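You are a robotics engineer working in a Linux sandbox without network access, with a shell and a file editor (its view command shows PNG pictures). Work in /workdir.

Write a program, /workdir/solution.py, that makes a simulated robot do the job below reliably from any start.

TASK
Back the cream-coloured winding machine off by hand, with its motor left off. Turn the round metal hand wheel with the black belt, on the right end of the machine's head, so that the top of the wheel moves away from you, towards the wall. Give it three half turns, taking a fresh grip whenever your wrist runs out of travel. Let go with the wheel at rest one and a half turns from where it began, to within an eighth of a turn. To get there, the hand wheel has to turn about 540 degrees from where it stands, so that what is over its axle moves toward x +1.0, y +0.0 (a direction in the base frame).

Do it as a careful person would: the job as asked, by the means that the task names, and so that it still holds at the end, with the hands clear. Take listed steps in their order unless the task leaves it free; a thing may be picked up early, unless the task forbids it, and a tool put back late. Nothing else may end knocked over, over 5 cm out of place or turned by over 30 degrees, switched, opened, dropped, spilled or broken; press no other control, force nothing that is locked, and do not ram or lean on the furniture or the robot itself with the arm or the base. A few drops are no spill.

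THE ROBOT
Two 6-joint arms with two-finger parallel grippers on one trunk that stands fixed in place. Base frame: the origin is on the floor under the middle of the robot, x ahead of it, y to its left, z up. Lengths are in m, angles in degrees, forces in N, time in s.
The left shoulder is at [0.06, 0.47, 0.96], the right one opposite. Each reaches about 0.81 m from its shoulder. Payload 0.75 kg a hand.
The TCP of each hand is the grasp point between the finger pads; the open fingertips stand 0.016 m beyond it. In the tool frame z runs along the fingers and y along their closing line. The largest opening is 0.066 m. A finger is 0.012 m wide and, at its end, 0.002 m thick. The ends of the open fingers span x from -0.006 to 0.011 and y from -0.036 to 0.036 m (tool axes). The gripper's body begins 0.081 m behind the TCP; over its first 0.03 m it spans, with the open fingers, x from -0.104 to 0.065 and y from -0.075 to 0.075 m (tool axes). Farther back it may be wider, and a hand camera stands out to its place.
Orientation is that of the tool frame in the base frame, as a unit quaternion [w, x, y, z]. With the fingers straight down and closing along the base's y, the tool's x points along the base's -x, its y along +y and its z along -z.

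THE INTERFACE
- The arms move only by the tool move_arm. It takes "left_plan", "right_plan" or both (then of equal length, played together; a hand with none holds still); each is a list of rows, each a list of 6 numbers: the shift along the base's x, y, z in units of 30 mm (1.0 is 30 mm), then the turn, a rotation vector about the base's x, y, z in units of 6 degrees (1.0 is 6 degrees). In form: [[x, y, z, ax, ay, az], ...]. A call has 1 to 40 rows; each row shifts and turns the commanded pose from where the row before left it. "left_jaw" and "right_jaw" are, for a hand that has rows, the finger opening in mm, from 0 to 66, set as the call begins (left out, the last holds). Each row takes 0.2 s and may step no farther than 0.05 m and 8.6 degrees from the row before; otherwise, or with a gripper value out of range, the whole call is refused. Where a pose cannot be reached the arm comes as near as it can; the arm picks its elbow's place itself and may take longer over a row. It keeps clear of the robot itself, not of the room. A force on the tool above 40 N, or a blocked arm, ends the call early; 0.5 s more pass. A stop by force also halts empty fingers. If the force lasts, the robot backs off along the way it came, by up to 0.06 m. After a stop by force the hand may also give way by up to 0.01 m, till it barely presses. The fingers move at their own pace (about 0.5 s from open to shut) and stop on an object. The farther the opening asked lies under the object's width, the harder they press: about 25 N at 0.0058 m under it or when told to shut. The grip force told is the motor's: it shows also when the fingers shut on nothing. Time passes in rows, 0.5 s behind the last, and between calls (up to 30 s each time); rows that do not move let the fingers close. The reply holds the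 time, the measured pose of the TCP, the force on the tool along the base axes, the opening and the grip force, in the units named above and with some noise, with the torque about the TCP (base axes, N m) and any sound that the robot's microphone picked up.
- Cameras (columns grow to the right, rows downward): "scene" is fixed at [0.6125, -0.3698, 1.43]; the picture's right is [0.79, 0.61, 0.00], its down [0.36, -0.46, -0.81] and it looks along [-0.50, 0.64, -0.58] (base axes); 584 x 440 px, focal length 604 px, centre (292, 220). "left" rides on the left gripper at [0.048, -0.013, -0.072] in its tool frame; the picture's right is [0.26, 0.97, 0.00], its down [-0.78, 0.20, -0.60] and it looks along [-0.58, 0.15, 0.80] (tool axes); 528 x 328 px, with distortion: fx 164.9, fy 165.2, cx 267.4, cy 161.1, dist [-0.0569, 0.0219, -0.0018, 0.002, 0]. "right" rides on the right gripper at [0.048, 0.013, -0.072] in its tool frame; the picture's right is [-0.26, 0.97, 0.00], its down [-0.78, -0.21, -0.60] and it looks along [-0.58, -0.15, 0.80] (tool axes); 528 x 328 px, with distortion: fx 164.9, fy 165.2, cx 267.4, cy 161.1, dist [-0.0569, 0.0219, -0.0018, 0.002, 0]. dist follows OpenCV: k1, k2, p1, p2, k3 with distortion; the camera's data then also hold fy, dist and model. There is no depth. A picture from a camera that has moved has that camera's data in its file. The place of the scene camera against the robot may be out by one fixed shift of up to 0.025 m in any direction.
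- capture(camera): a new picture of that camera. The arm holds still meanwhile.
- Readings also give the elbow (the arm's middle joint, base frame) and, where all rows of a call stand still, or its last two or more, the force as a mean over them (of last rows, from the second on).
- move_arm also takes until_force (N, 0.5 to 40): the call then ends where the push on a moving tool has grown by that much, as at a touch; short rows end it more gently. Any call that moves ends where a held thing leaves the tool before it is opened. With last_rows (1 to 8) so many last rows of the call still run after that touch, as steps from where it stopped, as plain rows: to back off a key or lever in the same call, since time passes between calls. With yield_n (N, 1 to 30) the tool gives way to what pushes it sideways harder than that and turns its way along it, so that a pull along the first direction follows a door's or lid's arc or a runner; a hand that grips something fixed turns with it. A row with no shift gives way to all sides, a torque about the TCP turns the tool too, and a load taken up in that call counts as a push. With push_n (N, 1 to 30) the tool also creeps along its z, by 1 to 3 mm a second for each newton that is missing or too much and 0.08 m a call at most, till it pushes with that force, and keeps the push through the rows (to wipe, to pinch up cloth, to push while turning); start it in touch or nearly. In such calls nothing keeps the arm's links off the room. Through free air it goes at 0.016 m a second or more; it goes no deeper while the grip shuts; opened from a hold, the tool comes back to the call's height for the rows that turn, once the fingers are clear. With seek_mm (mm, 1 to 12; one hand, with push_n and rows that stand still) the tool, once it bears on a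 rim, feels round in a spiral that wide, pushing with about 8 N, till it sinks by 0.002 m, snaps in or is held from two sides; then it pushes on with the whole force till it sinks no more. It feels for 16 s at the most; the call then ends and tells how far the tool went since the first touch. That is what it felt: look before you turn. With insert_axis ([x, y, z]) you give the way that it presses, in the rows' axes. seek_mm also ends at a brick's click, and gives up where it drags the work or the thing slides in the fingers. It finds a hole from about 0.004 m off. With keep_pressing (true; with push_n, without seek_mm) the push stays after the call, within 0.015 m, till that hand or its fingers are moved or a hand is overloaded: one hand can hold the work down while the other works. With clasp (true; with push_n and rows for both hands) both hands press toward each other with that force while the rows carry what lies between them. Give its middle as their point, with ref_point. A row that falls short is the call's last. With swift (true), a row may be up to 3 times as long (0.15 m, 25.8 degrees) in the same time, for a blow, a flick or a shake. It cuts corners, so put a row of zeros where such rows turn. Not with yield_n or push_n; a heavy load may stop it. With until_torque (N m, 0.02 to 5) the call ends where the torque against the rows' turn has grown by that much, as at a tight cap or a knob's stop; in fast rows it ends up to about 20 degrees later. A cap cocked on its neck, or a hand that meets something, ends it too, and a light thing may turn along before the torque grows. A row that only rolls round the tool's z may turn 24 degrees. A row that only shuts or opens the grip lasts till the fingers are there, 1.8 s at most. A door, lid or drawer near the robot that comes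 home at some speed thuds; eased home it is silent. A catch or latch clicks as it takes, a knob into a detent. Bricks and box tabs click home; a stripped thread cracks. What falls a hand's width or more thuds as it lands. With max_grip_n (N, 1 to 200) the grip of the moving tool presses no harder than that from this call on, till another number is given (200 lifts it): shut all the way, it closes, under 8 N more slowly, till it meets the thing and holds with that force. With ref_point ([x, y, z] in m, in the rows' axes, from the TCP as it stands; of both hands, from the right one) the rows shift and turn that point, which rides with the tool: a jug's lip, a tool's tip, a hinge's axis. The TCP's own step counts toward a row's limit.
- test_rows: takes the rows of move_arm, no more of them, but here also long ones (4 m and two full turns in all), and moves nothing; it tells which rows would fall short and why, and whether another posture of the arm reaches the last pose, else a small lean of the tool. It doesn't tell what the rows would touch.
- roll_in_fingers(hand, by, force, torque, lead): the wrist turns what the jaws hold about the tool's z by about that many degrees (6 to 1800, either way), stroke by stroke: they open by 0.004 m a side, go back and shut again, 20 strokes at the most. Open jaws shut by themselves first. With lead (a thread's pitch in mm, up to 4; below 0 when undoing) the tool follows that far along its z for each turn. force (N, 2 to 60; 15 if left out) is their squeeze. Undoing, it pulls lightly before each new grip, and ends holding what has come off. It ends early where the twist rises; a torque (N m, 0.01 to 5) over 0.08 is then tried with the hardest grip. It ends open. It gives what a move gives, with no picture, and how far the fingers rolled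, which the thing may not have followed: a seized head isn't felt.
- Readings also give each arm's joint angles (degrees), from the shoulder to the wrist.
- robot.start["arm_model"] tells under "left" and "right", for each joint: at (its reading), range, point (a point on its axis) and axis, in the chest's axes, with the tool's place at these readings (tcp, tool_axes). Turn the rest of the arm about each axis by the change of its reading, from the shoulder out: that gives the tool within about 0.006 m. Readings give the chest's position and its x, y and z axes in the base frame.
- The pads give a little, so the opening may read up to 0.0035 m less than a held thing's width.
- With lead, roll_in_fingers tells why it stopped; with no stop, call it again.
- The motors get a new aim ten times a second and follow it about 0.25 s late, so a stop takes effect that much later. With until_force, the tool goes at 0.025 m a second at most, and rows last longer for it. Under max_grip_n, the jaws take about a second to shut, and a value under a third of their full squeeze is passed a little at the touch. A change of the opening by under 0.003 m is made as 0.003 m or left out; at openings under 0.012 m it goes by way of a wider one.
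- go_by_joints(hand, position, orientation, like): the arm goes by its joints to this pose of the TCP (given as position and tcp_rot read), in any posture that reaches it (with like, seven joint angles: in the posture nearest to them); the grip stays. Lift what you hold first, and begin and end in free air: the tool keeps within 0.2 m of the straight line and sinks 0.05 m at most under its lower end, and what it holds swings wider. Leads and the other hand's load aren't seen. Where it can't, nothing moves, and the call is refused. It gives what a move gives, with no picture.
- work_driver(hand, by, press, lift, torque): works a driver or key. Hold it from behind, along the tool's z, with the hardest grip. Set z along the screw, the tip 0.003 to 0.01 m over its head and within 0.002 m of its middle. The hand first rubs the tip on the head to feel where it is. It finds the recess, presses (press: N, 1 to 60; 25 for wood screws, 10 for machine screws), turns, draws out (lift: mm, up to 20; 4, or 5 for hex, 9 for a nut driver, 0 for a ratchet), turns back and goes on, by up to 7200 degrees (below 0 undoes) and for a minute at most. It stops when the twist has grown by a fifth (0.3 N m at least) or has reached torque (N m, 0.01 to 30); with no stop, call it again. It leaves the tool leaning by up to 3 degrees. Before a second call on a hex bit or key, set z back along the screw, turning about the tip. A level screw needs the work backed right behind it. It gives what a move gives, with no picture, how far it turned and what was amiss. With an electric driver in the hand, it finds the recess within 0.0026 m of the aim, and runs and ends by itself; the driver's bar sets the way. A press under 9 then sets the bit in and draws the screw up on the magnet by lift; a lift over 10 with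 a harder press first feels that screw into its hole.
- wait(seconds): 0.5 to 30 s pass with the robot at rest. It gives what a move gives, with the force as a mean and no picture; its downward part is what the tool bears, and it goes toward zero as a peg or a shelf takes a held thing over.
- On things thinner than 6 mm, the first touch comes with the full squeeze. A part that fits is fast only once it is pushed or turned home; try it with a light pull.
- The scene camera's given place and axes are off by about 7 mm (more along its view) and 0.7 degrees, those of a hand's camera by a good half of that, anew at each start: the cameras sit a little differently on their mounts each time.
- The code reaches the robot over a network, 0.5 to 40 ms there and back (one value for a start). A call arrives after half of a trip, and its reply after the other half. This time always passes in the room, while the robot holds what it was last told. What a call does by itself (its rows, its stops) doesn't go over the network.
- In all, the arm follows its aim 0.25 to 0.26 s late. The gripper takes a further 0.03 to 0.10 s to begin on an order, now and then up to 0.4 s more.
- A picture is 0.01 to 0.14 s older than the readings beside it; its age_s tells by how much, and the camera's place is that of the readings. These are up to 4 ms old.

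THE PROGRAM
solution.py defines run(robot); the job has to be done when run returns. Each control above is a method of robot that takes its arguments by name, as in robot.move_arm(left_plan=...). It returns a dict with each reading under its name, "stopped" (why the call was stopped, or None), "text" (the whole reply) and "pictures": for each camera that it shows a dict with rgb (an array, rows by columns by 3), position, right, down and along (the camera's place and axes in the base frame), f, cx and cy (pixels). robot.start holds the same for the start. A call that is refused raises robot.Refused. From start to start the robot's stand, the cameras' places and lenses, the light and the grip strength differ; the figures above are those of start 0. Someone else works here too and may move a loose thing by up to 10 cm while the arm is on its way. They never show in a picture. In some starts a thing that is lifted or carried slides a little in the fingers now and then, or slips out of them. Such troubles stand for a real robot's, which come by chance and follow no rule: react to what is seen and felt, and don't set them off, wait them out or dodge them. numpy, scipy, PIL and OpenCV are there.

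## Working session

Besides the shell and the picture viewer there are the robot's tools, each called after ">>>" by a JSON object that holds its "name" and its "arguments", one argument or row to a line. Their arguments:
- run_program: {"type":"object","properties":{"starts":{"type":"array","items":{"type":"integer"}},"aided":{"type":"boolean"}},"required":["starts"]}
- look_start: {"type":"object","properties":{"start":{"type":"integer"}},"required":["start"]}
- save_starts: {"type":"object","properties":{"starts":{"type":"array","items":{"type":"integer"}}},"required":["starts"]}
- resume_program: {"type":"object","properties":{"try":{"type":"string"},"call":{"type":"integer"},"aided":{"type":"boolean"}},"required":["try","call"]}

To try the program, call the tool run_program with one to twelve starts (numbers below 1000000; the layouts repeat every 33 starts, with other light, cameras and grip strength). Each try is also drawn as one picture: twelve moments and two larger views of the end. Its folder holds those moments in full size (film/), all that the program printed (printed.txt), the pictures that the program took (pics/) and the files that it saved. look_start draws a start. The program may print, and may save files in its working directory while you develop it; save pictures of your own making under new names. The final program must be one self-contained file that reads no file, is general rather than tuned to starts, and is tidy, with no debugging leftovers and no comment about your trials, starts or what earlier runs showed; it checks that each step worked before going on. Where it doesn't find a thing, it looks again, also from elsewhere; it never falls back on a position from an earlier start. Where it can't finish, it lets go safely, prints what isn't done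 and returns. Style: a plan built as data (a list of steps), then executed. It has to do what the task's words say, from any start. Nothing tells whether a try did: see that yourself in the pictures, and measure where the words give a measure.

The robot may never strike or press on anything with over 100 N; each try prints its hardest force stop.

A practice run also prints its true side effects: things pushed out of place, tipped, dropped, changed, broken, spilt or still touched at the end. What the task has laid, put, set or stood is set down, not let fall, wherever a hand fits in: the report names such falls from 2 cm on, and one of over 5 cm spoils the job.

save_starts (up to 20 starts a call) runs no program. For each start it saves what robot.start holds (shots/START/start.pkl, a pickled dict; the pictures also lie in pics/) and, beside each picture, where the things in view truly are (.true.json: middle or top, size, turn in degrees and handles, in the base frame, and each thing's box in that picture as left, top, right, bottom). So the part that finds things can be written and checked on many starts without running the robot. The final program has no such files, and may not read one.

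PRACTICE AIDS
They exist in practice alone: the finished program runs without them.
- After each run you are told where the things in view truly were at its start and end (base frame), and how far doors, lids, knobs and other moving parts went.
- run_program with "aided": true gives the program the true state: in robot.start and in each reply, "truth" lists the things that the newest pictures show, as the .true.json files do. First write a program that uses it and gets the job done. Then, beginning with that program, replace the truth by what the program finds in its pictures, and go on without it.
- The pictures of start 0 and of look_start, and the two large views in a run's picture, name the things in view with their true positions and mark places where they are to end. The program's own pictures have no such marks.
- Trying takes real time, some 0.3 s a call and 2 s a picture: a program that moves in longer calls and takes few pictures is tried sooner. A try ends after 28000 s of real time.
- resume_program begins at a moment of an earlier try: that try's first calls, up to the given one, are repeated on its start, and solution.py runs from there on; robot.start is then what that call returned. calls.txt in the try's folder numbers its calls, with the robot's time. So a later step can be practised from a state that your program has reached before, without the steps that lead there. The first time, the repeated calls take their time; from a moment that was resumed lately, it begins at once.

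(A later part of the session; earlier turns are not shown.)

```bash
cd /workdir; ls runs/013_start204 runs/013_start204/film; sed -n 62,120p runs/013_start204/calls.txt; for s in $(seq 200 211); do echo $s $(wc -l < runs/013_start$s/calls.txt) $(grep -c capture runs/013_start$s/calls.txt) $(cat runs/013_start$s/printed.txt); done
```

```text
runs/013_start204:
calls.txt
film
film.png
pics
printed.txt
solution.py

runs/013_start204/film:
00_0s.png
01_15s.png
02_41s.png
03_54s.png
04_65s.png
05_77s.png
06_97s.png
07_111s.png
08_125s.png
09_141s.png
10_167s.png
11_183s.png
62 107.0 s move_arm
63 108.7 s move_arm
64 110.8 s move_arm
65 112.9 s move_arm
66 115.1 s move_arm
67 117.6 s move_arm
68 119.0 s move_arm
69 120.1 s move_arm
70 121.2 s move_arm
71 125.3 s move_arm
72 125.3 s capture
73 127.1 s move_arm
74 128.2 s move_arm
75 129.8 s move_arm
76 131.1 s move_arm
77 132.2 s move_arm
78 133.3 s move_arm
79 134.4 s move_arm
80 134.5 s capture
81 136.1 s move_arm
82 137.3 s move_arm
83 139.0 s move_arm
84 141.1 s move_arm
85 143.2 s move_arm
86 145.4 s move_arm
87 147.1 s move_arm
88 148.4 s move_arm
89 149.5 s move_arm
90 150.7 s move_arm
91 154.6 s move_arm
92 154.6 s capture
93 156.3 s move_arm
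94 157.5 s move_arm
95 158.6 s move_arm
96 160.3 s move_arm
97 162.4 s move_arm
98 164.6 s move_arm
99 166.7 s move_arm
100 169.3 s move_arm
101 170.6 s move_arm
102 171.9 s move_arm
103 173.4 s move_arm
104 175.6 s move_arm
105 178.9 s move_arm
106 180.6 s move_arm
107 183.3 s move_arm
200 96 15 The wheel is turned by 540 degrees.
201 94 15 The wheel is turned by 540 degrees.
202 97 15 The wheel is turned by 540 degrees.
203 94 15 The wheel is turned by 540 degrees.
204 107 16 The wheel is turned by 539 degrees.
205 96 15 The wheel is turned by 540 degrees.
206 93 15 The wheel is turned by 540 degrees.
207 95 15 The wheel is turned by 539 degrees.
208 94 15 The wheel is turned by 540 degrees.
209 100 15 The wheel is turned by 540 degrees.
210 95 15 The wheel is turned by 540 degrees.
211 105 19 The wheel is turned by 539 degrees.
```

>>> {"name": "run_program", "arguments": {
  "starts": [312,425,538,651,764,877,990,1103,1216,1329,1442,1555]
}}

```text
start 312: the program ran to its end; ended at 166 s after 94 calls; force stops 0; side effects: none; picture: runs/014_start312/film.png
truly, at the start (base frame, m): hand wheel middle [0.45, -0.04, 0.835], turned to 0.0 degrees (shut 0.0, open 360.0); tape measure middle [0.58, -0.038, 0.951], turned -82.0 degrees; pliers middle [0.623, -0.234, 0.926], turned -70.0 degrees; short hex bolt middle [0.597, 0.066, 0.929], turned 87.0 degrees; long hex bolt middle [0.6, 0.133, 0.929], turned 93.0 degrees; red parts tray middle [0.6, 0.099, 0.944], turned -87.0 degrees; medium hex bolt middle [0.601, 0.099, 0.929], turned -90.0 degrees; short hammer middle [0.59, 0.242, 0.935], turned -90.0 degrees; tape measure middle [0.675, -0.02, 0.951], turned -80.0 degrees
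truly, at the end (base frame, m): hand wheel middle [0.45, -0.04, 0.835], turned to -541.1 degrees (shut 0.0, open 360.0); pliers middle [0.623, -0.234, 0.926], turned -70.0 degrees; tape measure middle [0.58, -0.038, 0.951], turned -82.0 degrees; tape measure middle [0.675, -0.02, 0.951], turned -80.0 degrees; short hex bolt middle [0.597, 0.066, 0.929], turned 87.0 degrees; red parts tray middle [0.6, 0.099, 0.944], turned -87.0 degrees; medium hex bolt middle [0.601, 0.099, 0.929], turned -90.0 degrees; long hex bolt middle [0.6, 0.133, 0.929], turned 93.0 degrees; short hammer middle [0.59, 0.242, 0.935], turned -90.0 degrees
truly, parts that move: hand wheel turns from 0 (shut) to 360 (open) degrees: 0 at the start, -541.1 to 0 on the way, -541.1 at the end; bit case snap lid turns from 0 (shut) to 100 (open) degrees: -0 at the start, -0 to -0 on the way, -0 at the end
The wheel is turned by 539 degrees.

start 425: the program ran to its end; ended at 180 s after 103 calls; force stops 0; side effects: none; picture: runs/014_start425/film.png
truly, at the start (base frame, m): hand wheel middle [0.45, -0.04, 0.835], turned to 0.0 degrees (shut 0.0, open 360.0); tape measure middle [0.58, -0.038, 0.951], turned -82.0 degrees; short hex bolt middle [0.597, 0.066, 0.929], turned 87.0 degrees; long hex bolt middle [0.6, 0.133, 0.929], turned 93.0 degrees; red parts tray middle [0.6, 0.099, 0.944], turned -87.0 degrees; medium hex bolt middle [0.601, 0.099, 0.929], turned -90.0 degrees; short hammer middle [0.59, 0.242, 0.935], turned -90.0 degrees; pliers middle [0.623, -0.233, 0.926], turned -70.0 degrees; tape measure middle [0.675, -0.02, 0.951], turned -80.0 degrees
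truly, at the end (base frame, m): hand wheel middle [0.45, -0.04, 0.835], turned to -540.4 degrees (shut 0.0, open 360.0); pliers middle [0.623, -0.233, 0.926], turned -70.0 degrees; tape measure middle [0.58, -0.038, 0.951], turned -82.0 degrees; tape measure middle [0.675, -0.02, 0.951], turned -80.0 degrees; short hex bolt middle [0.597, 0.066, 0.929], turned 87.0 degrees; red parts tray middle [0.6, 0.099, 0.944], turned -87.0 degrees; medium hex bolt middle [0.601, 0.099, 0.929], turned -90.0 degrees; long hex bolt middle [0.6, 0.133, 0.929], turned 93.0 degrees; short hammer middle [0.59, 0.242, 0.935], turned -90.0 degrees
truly, parts that move: hand wheel turns from 0 (shut) to 360 (open) degrees: 0 at the start, -540.4 to 0 on the way, -540.4 at the end; bit case snap lid turns from 0 (shut) to 100 (open) degrees: -0 at the start, -0 to -0 on the way, -0 at the end
The wheel is turned by 539 degrees.

start 538: the program ran to its end; ended at 170 s after 94 calls; force stops 0; side effects: none; picture: runs/014_start538/film.png
truly, at the start (base frame, m): hand wheel middle [0.45, 0.01, 0.835], turned to 0.0 degrees (shut 0.0, open 360.0); long hex bolt middle [0.6, 0.183, 0.929], turned 93.0 degrees; short hex bolt middle [0.597, 0.116, 0.929], turned 87.0 degrees; red parts tray middle [0.6, 0.149, 0.944], turned -87.0 degrees; medium hex bolt middle [0.601, 0.149, 0.929], turned -90.0 degrees; tape measure middle [0.58, 0.012, 0.951], turned -82.0 degrees; short hammer middle [0.59, 0.292, 0.935], turned -90.0 degrees; pliers middle [0.623, -0.184, 0.926], turned -70.0 degrees; tape measure middle [0.675, 0.03, 0.951], turned -80.0 degrees; bit case snap lid middle [0.684, 0.335, 0.969], turned to -0.0 degrees (shut 0.0, open 100.0)
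truly, at the end (base frame, m): hand wheel middle [0.45, 0.01, 0.835], turned to -541.8 degrees (shut 0.0, open 360.0); tape measure middle [0.58, 0.012, 0.951], turned -82.0 degrees; tape measure middle [0.675, 0.03, 0.951], turned -80.0 degrees; short hex bolt middle [0.597, 0.116, 0.929], turned 87.0 degrees; long hex bolt middle [0.6, 0.183, 0.929], turned 93.0 degrees; red parts tray middle [0.6, 0.149, 0.944], turned -87.0 degrees; medium hex bolt middle [0.601, 0.149, 0.929], turned -90.0 degrees; short hammer middle [0.59, 0.292, 0.935], turned -90.0 degrees; bit case snap lid middle [0.684, 0.335, 0.969], turned to -0.0 degrees (shut 0.0, open 100.0)
truly, parts that move: hand wheel turns from 0 (shut) to 360 (open) degrees: 0 at the start, -541.8 to 0.1 on the way, -541.8 at the end; bit case snap lid turns from 0 (shut) to 100 (open) degrees: -0 at the start, -0 to -0 on the way, -0 at the end
The wheel is turned by 539 degrees.

start 651: the program ran to its end; ended at 169 s after 94 calls; force stops 0; side effects: none; picture: runs/014_start651/film.png
truly, at the start (base frame, m): hand wheel middle [0.4, 0.06, 0.835], turned to 0.0 degrees (shut 0.0, open 360.0); tape measure middle [0.53, 0.062, 0.951], turned -82.0 degrees; pliers middle [0.573, -0.133, 0.926], turned -70.0 degrees; short hex bolt middle [0.547, 0.166, 0.929], turned 87.0 degrees; red parts tray middle [0.55, 0.199, 0.944], turned -87.0 degrees; long hex bolt middle [0.55, 0.233, 0.929], turned 93.0 degrees; medium hex bolt middle [0.551, 0.199, 0.929], turned -90.0 degrees; tape measure middle [0.625, 0.08, 0.951], turned -80.0 degrees; short hammer middle [0.54, 0.342, 0.935], turned -90.0 degrees
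truly, at the end (base frame, m): hand wheel middle [0.4, 0.06, 0.835], turned to -542.4 degrees (shut 0.0, open 360.0); pliers middle [0.573, -0.133, 0.926], turned -70.0 degrees; tape measure middle [0.53, 0.062, 0.951], turned -82.0 degrees; tape measure middle [0.625, 0.08, 0.951], turned -80.0 degrees; short hex bolt middle [0.547, 0.166, 0.929], turned 87.0 degrees; red parts tray middle [0.55, 0.199, 0.944], turned -87.0 degrees; medium hex bolt middle [0.551, 0.199, 0.929], turned -90.0 degrees; long hex bolt middle [0.55, 0.233, 0.929], turned 93.0 degrees; short hammer middle [0.54, 0.342, 0.935], turned -90.0 degrees
truly, parts that move: hand wheel turns from 0 (shut) to 360 (open) degrees: 0 at the start, -542.4 to 0 on the way, -542.4 at the end; bit case snap lid turns from 0 (shut) to 100 (open) degrees: -0 at the start, -0 to -0 on the way, -0 at the end
The wheel is turned by 540 degrees.

start 764: the program ran to its end; ended at 167 s after 96 calls; force stops 0; side effects: none; picture: runs/014_start764/film.png
truly, at the start (base frame, m): hand wheel middle [0.4, 0.01, 0.835], turned to 0.0 degrees (shut 0.0, open 360.0); tape measure middle [0.53, 0.012, 0.951], turned -82.0 degrees; short hex bolt middle [0.547, 0.116, 0.929], turned 87.0 degrees; red parts tray middle [0.55, 0.149, 0.944], turned -87.0 degrees; long hex bolt middle [0.55, 0.183, 0.929], turned 93.0 degrees; medium hex bolt middle [0.551, 0.149, 0.929], turned -90.0 degrees; pliers middle [0.573, -0.184, 0.926], turned -70.0 degrees; tape measure middle [0.625, 0.03, 0.951], turned -80.0 degrees; short hammer middle [0.54, 0.292, 0.935], turned -90.0 degrees
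truly, at the end (base frame, m): hand wheel middle [0.4, 0.01, 0.835], turned to -543.0 degrees (shut 0.0, open 360.0); tape measure middle [0.53, 0.012, 0.951], turned -82.0 degrees; tape measure middle [0.625, 0.03, 0.951], turned -80.0 degrees; short hex bolt middle [0.547, 0.116, 0.929], turned 87.0 degrees; red parts tray middle [0.55, 0.149, 0.944], turned -87.0 degrees; long hex bolt middle [0.55, 0.183, 0.929], turned 93.0 degrees; medium hex bolt middle [0.551, 0.149, 0.929], turned -90.0 degrees; short hammer middle [0.54, 0.292, 0.935], turned -90.0 degrees
truly, parts that move: hand wheel turns from 0 (shut) to 360 (open) degrees: 0 at the start, -543 to 0 on the way, -543 at the end; bit case snap lid turns from 0 (shut) to 100 (open) degrees: -0 at the start, -0 to -0 on the way, -0 at the end
The wheel is turned by 540 degrees.

start 877: the program ran to its end; ended at 175 s after 98 calls; force stops 0; side effects: none; picture: runs/014_start877/film.png
truly, at the start (base frame, m): hand wheel middle [0.45, -0.04, 0.835], turned to 0.0 degrees (shut 0.0, open 360.0); tape measure middle [0.58, -0.038, 0.951], turned -82.0 degrees; short hex bolt middle [0.597, 0.066, 0.929], turned 87.0 degrees; long hex bolt middle [0.6, 0.133, 0.929], turned 93.0 degrees; red parts tray middle [0.6, 0.099, 0.944], turned -87.0 degrees; medium hex bolt middle [0.601, 0.099, 0.929], turned -90.0 degrees; short hammer middle [0.59, 0.242, 0.935], turned -90.0 degrees; pliers middle [0.623, -0.233, 0.926], turned -70.0 degrees
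truly, at the end (base frame, m): hand wheel middle [0.45, -0.04, 0.835], turned to -542.3 degrees (shut 0.0, open 360.0); pliers middle [0.623, -0.233, 0.926], turned -70.0 degrees; tape measure middle [0.58, -0.038, 0.951], turned -82.0 degrees; tape measure middle [0.675, -0.02, 0.951], turned -80.0 degrees; short hex bolt middle [0.597, 0.066, 0.929], turned 87.0 degrees; red parts tray middle [0.6, 0.099, 0.944], turned -87.0 degrees; medium hex bolt middle [0.601, 0.099, 0.929], turned -90.0 degrees; long hex bolt middle [0.6, 0.133, 0.929], turned 93.0 degrees; short hammer middle [0.59, 0.242, 0.935], turned -90.0 degrees
truly, parts that move: hand wheel turns from 0 (shut) to 360 (open) degrees: 0 at the start, -542.3 to 0 on the way, -542.3 at the end; bit case snap lid turns from 0 (shut) to 100 (open) degrees: -0 at the start, -0 to -0 on the way, -0 at the end
The wheel is turned by 540 degrees.

start 990: the program ran to its end; ended at 167 s after 96 calls; force stops 0; side effects: none; picture: runs/014_start990/film.png
truly, at the start (base frame, m): hand wheel middle [0.4, 0.06, 0.835], turned to 0.0 degrees (shut 0.0, open 360.0); short hex bolt middle [0.547, 0.166, 0.929], turned 87.0 degrees; long hex bolt middle [0.55, 0.233, 0.929], turned 93.0 degrees; tape measure middle [0.53, 0.062, 0.951], turned -82.0 degrees; red parts tray middle [0.55, 0.199, 0.944], turned -87.0 degrees; medium hex bolt middle [0.551, 0.199, 0.929], turned -90.0 degrees; pliers middle [0.573, -0.134, 0.926], turned -70.0 degrees; short hammer middle [0.54, 0.342, 0.935], turned -90.0 degrees; tape measure middle [0.625, 0.08, 0.951], turned -80.0 degrees; bit case snap lid middle [0.634, 0.385, 0.969], turned to -0.0 degrees (shut 0.0, open 100.0); red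 bit case middle [0.637, 0.385, 0.941], turned -90.0 degrees; rivet set box middle [0.705, 0.303, 1.018], turned -90.0 degrees; long measuring tape middle [0.555, 0.505, 0.95], turned -10.0 degrees
truly, at the end (base frame, m): hand wheel middle [0.4, 0.06, 0.835], turned to -543.7 degrees (shut 0.0, open 360.0); pliers middle [0.573, -0.134, 0.926], turned -70.0 degrees; tape measure middle [0.53, 0.062, 0.951], turned -82.0 degrees; short hex bolt middle [0.547, 0.166, 0.929], turned 87.0 degrees; tape measure middle [0.625, 0.08, 0.951], turned -80.0 degrees; long hex bolt middle [0.55, 0.233, 0.929], turned 93.0 degrees; red parts tray middle [0.55, 0.199, 0.944], turned -87.0 degrees; medium hex bolt middle [0.551, 0.199, 0.929], turned -90.0 degrees; short hammer middle [0.54, 0.342, 0.935], turned -90.0 degrees; bit case snap lid middle [0.634, 0.385, 0.969], turned to -0.0 degrees (shut 0.0, open 100.0); red bit case middle [0.637, 0.385, 0.941], turned -90.0 degrees; rivet set box middle [0.705, 0.303, 1.018], turned -90.0 degrees; long measuring tape middle [0.555, 0.505, 0.95], turned -10.0 degrees
truly, parts that move: hand wheel turns from 0 (shut) to 360 (open) degrees: 0 at the start, -543.7 to 0 on the way, -543.7 at the end; bit case snap lid turns from 0 (shut) to 100 (open) degrees: -0 at the start, -0 to -0 on the way, -0 at the end
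The wheel is turned by 540 degrees.

start 1103: the program ran to its end; ended at 172 s after 96 calls; force stops 0; side effects: none; picture: runs/014_start1103/film.png
truly, at the start (base frame, m): hand wheel middle [0.45, 0.01, 0.835], turned to 0.0 degrees (shut 0.0, open 360.0); tape measure middle [0.58, 0.012, 0.951], turned -82.0 degrees; short hex bolt middle [0.597, 0.116, 0.929], turned 87.0 degrees; long hex bolt middle [0.6, 0.183, 0.929], turned 93.0 degrees; red parts tray middle [0.6, 0.149, 0.944], turned -87.0 degrees; medium hex bolt middle [0.601, 0.149, 0.929], turned -90.0 degrees; pliers middle [0.623, -0.183, 0.926], turned -70.0 degrees; short hammer middle [0.59, 0.292, 0.935], turned -90.0 degrees; tape measure middle [0.675, 0.03, 0.951], turned -80.0 degrees
truly, at the end (base frame, m): hand wheel middle [0.45, 0.01, 0.835], turned to -541.1 degrees (shut 0.0, open 360.0); pliers middle [0.623, -0.183, 0.926], turned -70.0 degrees; tape measure middle [0.58, 0.012, 0.951], turned -82.0 degrees; tape measure middle [0.675, 0.03, 0.951], turned -80.0 degrees; short hex bolt middle [0.597, 0.116, 0.929], turned 87.0 degrees; red parts tray middle [0.6, 0.149, 0.944], turned -87.0 degrees; medium hex bolt middle [0.601, 0.149, 0.929], turned -90.0 degrees; long hex bolt middle [0.6, 0.183, 0.929], turned 93.0 degrees; short hammer middle [0.59, 0.292, 0.935], turned -90.0 degrees
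truly, parts that move: hand wheel turns from 0 (shut) to 360 (open) degrees: 0 at the start, -541.1 to 0 on the way, -541.1 at the end; bit case snap lid turns from 0 (shut) to 100 (open) degrees: -0 at the start, -0 to -0 on the way, -0 at the end
The wheel is turned by 540 degrees.

start 1216: the program ran to its end; ended at 170 s after 94 calls; force stops 0; side effects: none; picture: runs/014_start1216/film.png
truly, at the start (base frame, m): hand wheel middle [0.45, 0.01, 0.835], turned to 0.0 degrees (shut 0.0, open 360.0); tape measure middle [0.58, 0.012, 0.951], turned -82.0 degrees; short hex bolt middle [0.597, 0.116, 0.929], turned 87.0 degrees; long hex bolt middle [0.6, 0.183, 0.929], turned 93.0 degrees; red parts tray middle [0.6, 0.149, 0.944], turned -87.0 degrees; medium hex bolt middle [0.601, 0.149, 0.929], turned -90.0 degrees; pliers middle [0.623, -0.183, 0.926], turned -70.0 degrees; short hammer middle [0.59, 0.292, 0.935], turned -90.0 degrees; tape measure middle [0.675, 0.03, 0.951], turned -80.0 degrees
truly, at the end (base frame, m): hand wheel middle [0.45, 0.01, 0.835], turned to -544.7 degrees (shut 0.0, open 360.0); pliers middle [0.623, -0.183, 0.926], turned -70.0 degrees; tape measure middle [0.58, 0.012, 0.951], turned -82.0 degrees; tape measure middle [0.675, 0.03, 0.951], turned -80.0 degrees; short hex bolt middle [0.597, 0.116, 0.929], turned 87.0 degrees; red parts tray middle [0.6, 0.149, 0.944], turned -87.0 degrees; medium hex bolt middle [0.601, 0.149, 0.929], turned -90.0 degrees; long hex bolt middle [0.6, 0.183, 0.929], turned 93.0 degrees; short hammer middle [0.59, 0.292, 0.935], turned -90.0 degrees
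truly, parts that move: hand wheel turns from 0 (shut) to 360 (open) degrees: 0 at the start, -544.7 to 0 on the way, -544.7 at the end; bit case snap lid turns from 0 (shut) to 100 (open) degrees: -0 at the start, -0 to -0 on the way, -0 at the end
The wheel is turned by 540 degrees.

start 1329: the program ran to its end; ended at 169 s after 94 calls; force stops 0; side effects: none; picture: runs/014_start1329/film.png
truly, at the start (base frame, m): hand wheel middle [0.4, 0.01, 0.835], turned to 0.0 degrees (shut 0.0, open 360.0); tape measure middle [0.53, 0.012, 0.951], turned -82.0 degrees; short hex bolt middle [0.547, 0.116, 0.929], turned 87.0 degrees; long hex bolt middle [0.55, 0.183, 0.929], turned 93.0 degrees; red parts tray middle [0.55, 0.149, 0.944], turned -87.0 degrees; medium hex bolt middle [0.551, 0.149, 0.929], turned -90.0 degrees; pliers middle [0.573, -0.183, 0.926], turned -70.0 degrees; short hammer middle [0.54, 0.292, 0.935], turned -90.0 degrees; tape measure middle [0.625, 0.03, 0.951], turned -80.0 degrees
truly, at the end (base frame, m): hand wheel middle [0.4, 0.01, 0.835], turned to -540.5 degrees (shut 0.0, open 360.0); pliers middle [0.573, -0.183, 0.926], turned -70.0 degrees; tape measure middle [0.53, 0.012, 0.951], turned -82.0 degrees; tape measure middle [0.625, 0.03, 0.951], turned -80.0 degrees; short hex bolt middle [0.547, 0.116, 0.929], turned 87.0 degrees; long hex bolt middle [0.55, 0.183, 0.929], turned 93.0 degrees; red parts tray middle [0.55, 0.149, 0.944], turned -87.0 degrees; medium hex bolt middle [0.551, 0.149, 0.929], turned -90.0 degrees; short hammer middle [0.54, 0.292, 0.935], turned -90.0 degrees
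truly, parts that move: hand wheel turns from 0 (shut) to 360 (open) degrees: 0 at the start, -540.5 to 0 on the way, -540.5 at the end; bit case snap lid turns from 0 (shut) to 100 (open) degrees: -0 at the start, -0 to -0 on the way, -0 at the end
The wheel is turned by 539 degrees.

start 1442: the program ran to its end; ended at 170 s after 96 calls; force stops 0; side effects: none; picture: runs/014_start1442/film.png
truly, at the start (base frame, m): hand wheel middle [0.45, -0.04, 0.835], turned to 0.0 degrees (shut 0.0, open 360.0); tape measure middle [0.58, -0.038, 0.951], turned -82.0 degrees; short hex bolt middle [0.597, 0.066, 0.929], turned 87.0 degrees; long hex bolt middle [0.6, 0.133, 0.929], turned 93.0 degrees; red parts tray middle [0.6, 0.099, 0.944], turned -87.0 degrees; medium hex bolt middle [0.601, 0.099, 0.929], turned -90.0 degrees; short hammer middle [0.59, 0.242, 0.935], turned -90.0 degrees; pliers middle [0.623, -0.234, 0.926], turned -70.0 degrees; tape measure middle [0.675, -0.02, 0.951], turned -80.0 degrees
truly, at the end (base frame, m): hand wheel middle [0.45, -0.04, 0.835], turned to -541.0 degrees (shut 0.0, open 360.0); pliers middle [0.623, -0.234, 0.926], turned -70.0 degrees; tape measure middle [0.58, -0.038, 0.951], turned -82.0 degrees; tape measure middle [0.675, -0.02, 0.951], turned -80.0 degrees; short hex bolt middle [0.597, 0.066, 0.929], turned 87.0 degrees; red parts tray middle [0.6, 0.099, 0.944], turned -87.0 degrees; medium hex bolt middle [0.601, 0.099, 0.929], turned -90.0 degrees; long hex bolt middle [0.6, 0.133, 0.929], turned 93.0 degrees; short hammer middle [0.59, 0.242, 0.935], turned -90.0 degrees
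truly, parts that move: hand wheel turns from 0 (shut) to 360 (open) degrees: 0 at the start, -541 to 0 on the way, -541 at the end; bit case snap lid turns from 0 (shut) to 100 (open) degrees: -0 at the start, -0 to -0 on the way, -0 at the end
The wheel is turned by 539 degrees.

start 1555: the program ran to its end; ended at 168 s after 95 calls; force stops 0; side effects: none; picture: runs/014_start1555/film.png
truly, at the start (base frame, m): hand wheel middle [0.4, 0.06, 0.835], turned to 0.0 degrees (shut 0.0, open 360.0); tape measure middle [0.53, 0.062, 0.951], turned -82.0 degrees; short hex bolt middle [0.547, 0.166, 0.929], turned 87.0 degrees; pliers middle [0.573, -0.133, 0.926], turned -70.0 degrees; red parts tray middle [0.55, 0.199, 0.944], turned -87.0 degrees; long hex bolt middle [0.55, 0.233, 0.929], turned 93.0 degrees; medium hex bolt middle [0.551, 0.199, 0.929], turned -90.0 degrees; tape measure middle [0.625, 0.08, 0.951], turned -80.0 degrees; short hammer middle [0.54, 0.342, 0.935], turned -90.0 degrees
truly, at the end (base frame, m): hand wheel middle [0.4, 0.06, 0.835], turned to -544.9 degrees (shut 0.0, open 360.0); pliers middle [0.573, -0.133, 0.926], turned -70.0 degrees; tape measure middle [0.53, 0.062, 0.951], turned -82.0 degrees; tape measure middle [0.625, 0.08, 0.951], turned -80.0 degrees; short hex bolt middle [0.547, 0.166, 0.929], turned 87.0 degrees; red parts tray middle [0.55, 0.199, 0.944], turned -87.0 degrees; medium hex bolt middle [0.551, 0.199, 0.929], turned -90.0 degrees; long hex bolt middle [0.55, 0.233, 0.929], turned 93.0 degrees; short hammer middle [0.54, 0.342, 0.935], turned -90.0 degrees
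truly, parts that move: hand wheel turns from 0 (shut) to 360 (open) degrees: 0 at the start, -544.9 to 0 on the way, -544.9 at the end; bit case snap lid turns from 0 (shut) to 100 (open) degrees: -0 at the start, -0 to -0 on the way, -0 at the end
The wheel is turned by 539 degrees.
```

View /workdir/runs/014_start425/film.png

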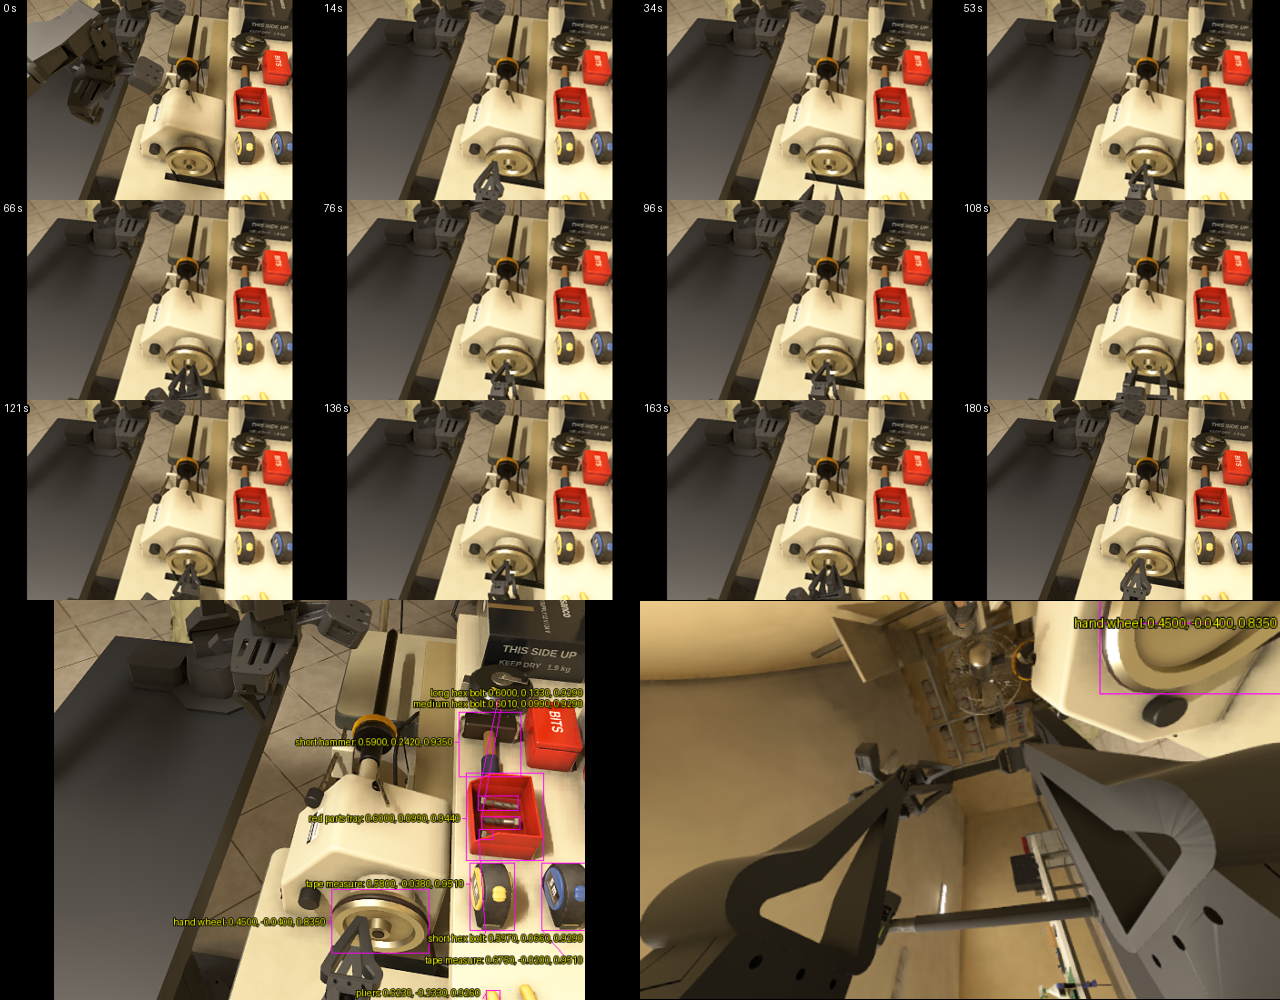

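```bash
cd /workdir; python3 - <<'E'
import glob,re
# per try: the durations of the calls after the settling wait, grouped from capture to capture
for d in sorted(glob.glob('runs/013_*')+glob.glob('runs/014_*')):
    rows=[l.split() for l in open(d+'/calls.txt')]
    t=[float(r[1]) for r in rows]; k=[r[3] for r in rows]
    w=k.index('wait')
    groups=[];g=[]
    for i in range(w+1,len(rows)):
        if k[i]=='capture':
            groups.append(g);g=[]
        else: g.append(round(t[i]-t[i-1],1))
    groups.append(g)
    print(d, 'captures before wait',k[:w].count('capture'),'after',k[w:].count('capture'),[len(g) for g in groups])
    if 'start204' in d or 'start425' in d or 'start209' in d:
        for g in groups: print('    ',g)
E
```

```text
runs/013_start200 captures before wait 8 after 7 [0, 3, 11, 10, 11, 10, 10, 13]
runs/013_start201 captures before wait 8 after 7 [0, 3, 9, 10, 10, 10, 10, 14]
runs/013_start202 captures before wait 8 after 7 [0, 3, 10, 10, 10, 11, 12, 13]
runs/013_start203 captures before wait 8 after 7 [0, 3, 10, 10, 10, 10, 10, 13]
runs/013_start204 captures before wait 8 after 8 [0, 3, 10, 11, 10, 11, 7, 11, 15]
     []
     [1.5, 1.1, 1.1]
     [2.2, 1.2, 1.7, 2.1, 2.1, 2.2, 1.7, 1.3, 1.1, 4.2]
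     [1.5, 1.1, 1.2, 1.7, 2.1, 2.1, 2.2, 1.7, 1.3, 1.1, 4.2]
     [1.5, 1.2, 1.7, 2.1, 2.1, 2.2, 1.7, 1.3, 1.1, 4.2]
     [1.7, 1.2, 1.7, 2.1, 2.1, 2.2, 2.5, 1.4, 1.1, 1.1, 4.1]
     [1.8, 1.1, 1.6, 1.3, 1.1, 1.1, 1.1]
     [1.6, 1.2, 1.7, 2.1, 2.1, 2.2, 1.7, 1.3, 1.1, 1.2, 3.9]
     [1.7, 1.2, 1.1, 1.7, 2.1, 2.2, 2.1, 2.6, 1.3, 1.3, 1.5, 2.2, 3.3, 1.7, 2.7]
runs/013_start205 captures before wait 8 after 7 [0, 3, 11, 10, 11, 10, 10, 13]
runs/013_start206 captures before wait 8 after 7 [0, 3, 9, 10, 10, 10, 10, 13]
runs/013_start207 captures before wait 8 after 7 [0, 3, 10, 10, 10, 10, 11, 13]
runs/013_start208 captures before wait 8 after 7 [0, 3, 9, 11, 10, 10, 10, 13]
runs/013_start209 captures before wait 8 after 7 [0, 3, 11, 10, 12, 10, 12, 14]
     []
     [1.4, 1.2, 1.1]
     [2.0, 1.2, 1.7, 2.1, 2.1, 2.1, 1.7, 1.3, 1.1, 1.2, 4.1]
     [1.6, 1.1, 1.7, 2.2, 2.1, 2.1, 1.7, 1.3, 1.1, 4.1]
     [1.7, 1.1, 1.1, 1.7, 2.1, 2.2, 2.1, 1.7, 1.3, 1.1, 1.1, 4.1]
     [1.8, 1.1, 1.7, 2.1, 2.1, 2.1, 1.8, 1.3, 1.1, 4.1]
     [1.6, 1.2, 1.1, 1.7, 2.1, 2.1, 2.1, 1.7, 1.3, 1.2, 1.1, 4.1]
     [1.6, 1.2, 1.1, 1.7, 2.1, 2.1, 2.1, 1.7, 1.4, 1.5, 2.1, 3.3, 1.7, 2.7]
runs/013_start210 captures before wait 8 after 7 [0, 3, 10, 10, 10, 11, 10, 13]
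runs/013_start211 captures before wait 12 after 7 [0, 3, 11, 10, 10, 10, 12, 13]
runs/014_start1103 captures before wait 8 after 7 [0, 3, 10, 11, 11, 10, 10, 13]
runs/014_start1216 captures before wait 8 after 7 [0, 3, 10, 10, 10, 10, 10, 13]
runs/014_start1329 captures before wait 8 after 7 [0, 3, 10, 10, 10, 10, 10, 13]
runs/014_start1442 captures before wait 8 after 7 [0, 3, 10, 10, 10, 12, 10, 13]
runs/014_start1555 captures before wait 8 after 7 [0, 3, 10, 11, 10, 10, 10, 13]
runs/014_start312 captures before wait 8 after 7 [0, 3, 10, 10, 10, 10, 10, 13]
runs/014_start425 captures before wait 12 after 7 [0, 3, 10, 10, 10, 10, 11, 13]
     []
     [1.5, 1.1, 1.2]
     [2.1, 1.1, 1.7, 2.1, 2.1, 2.2, 1.7, 1.3, 1.1, 4.1]
     [1.7, 1.1, 1.8, 2.1, 2.1, 2.1, 1.7, 1.3, 1.2, 4.1]
     [1.7, 1.1, 1.7, 2.1, 2.1, 2.2, 1.7, 1.3, 1.1, 4.1]
     [1.7, 1.1, 1.7, 2.1, 2.2, 2.1, 1.7, 1.3, 1.1, 4.1]
     [1.9, 1.1, 1.7, 2.2, 2.1, 2.1, 1.9, 1.3, 1.1, 1.2, 4.1]
     [1.8, 1.2, 1.7, 2.1, 2.1, 2.1, 1.8, 1.3, 1.5, 2.1, 3.5, 1.7, 2.8]
runs/014_start538 captures before wait 8 after 7 [0, 3, 10, 10, 10, 10, 10, 13]
runs/014_start651 captures before wait 8 after 7 [0, 3, 10, 10, 10, 10, 10, 13]
runs/014_start764 captures before wait 8 after 7 [0, 3, 11, 10, 10, 10, 11, 13]
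runs/014_start877 captures before wait 8 after 7 [0, 3, 11, 11, 11, 10, 10, 14]
runs/014_start990 captures before wait 8 after 7 [0, 3, 11, 10, 10, 10, 10, 14]
```

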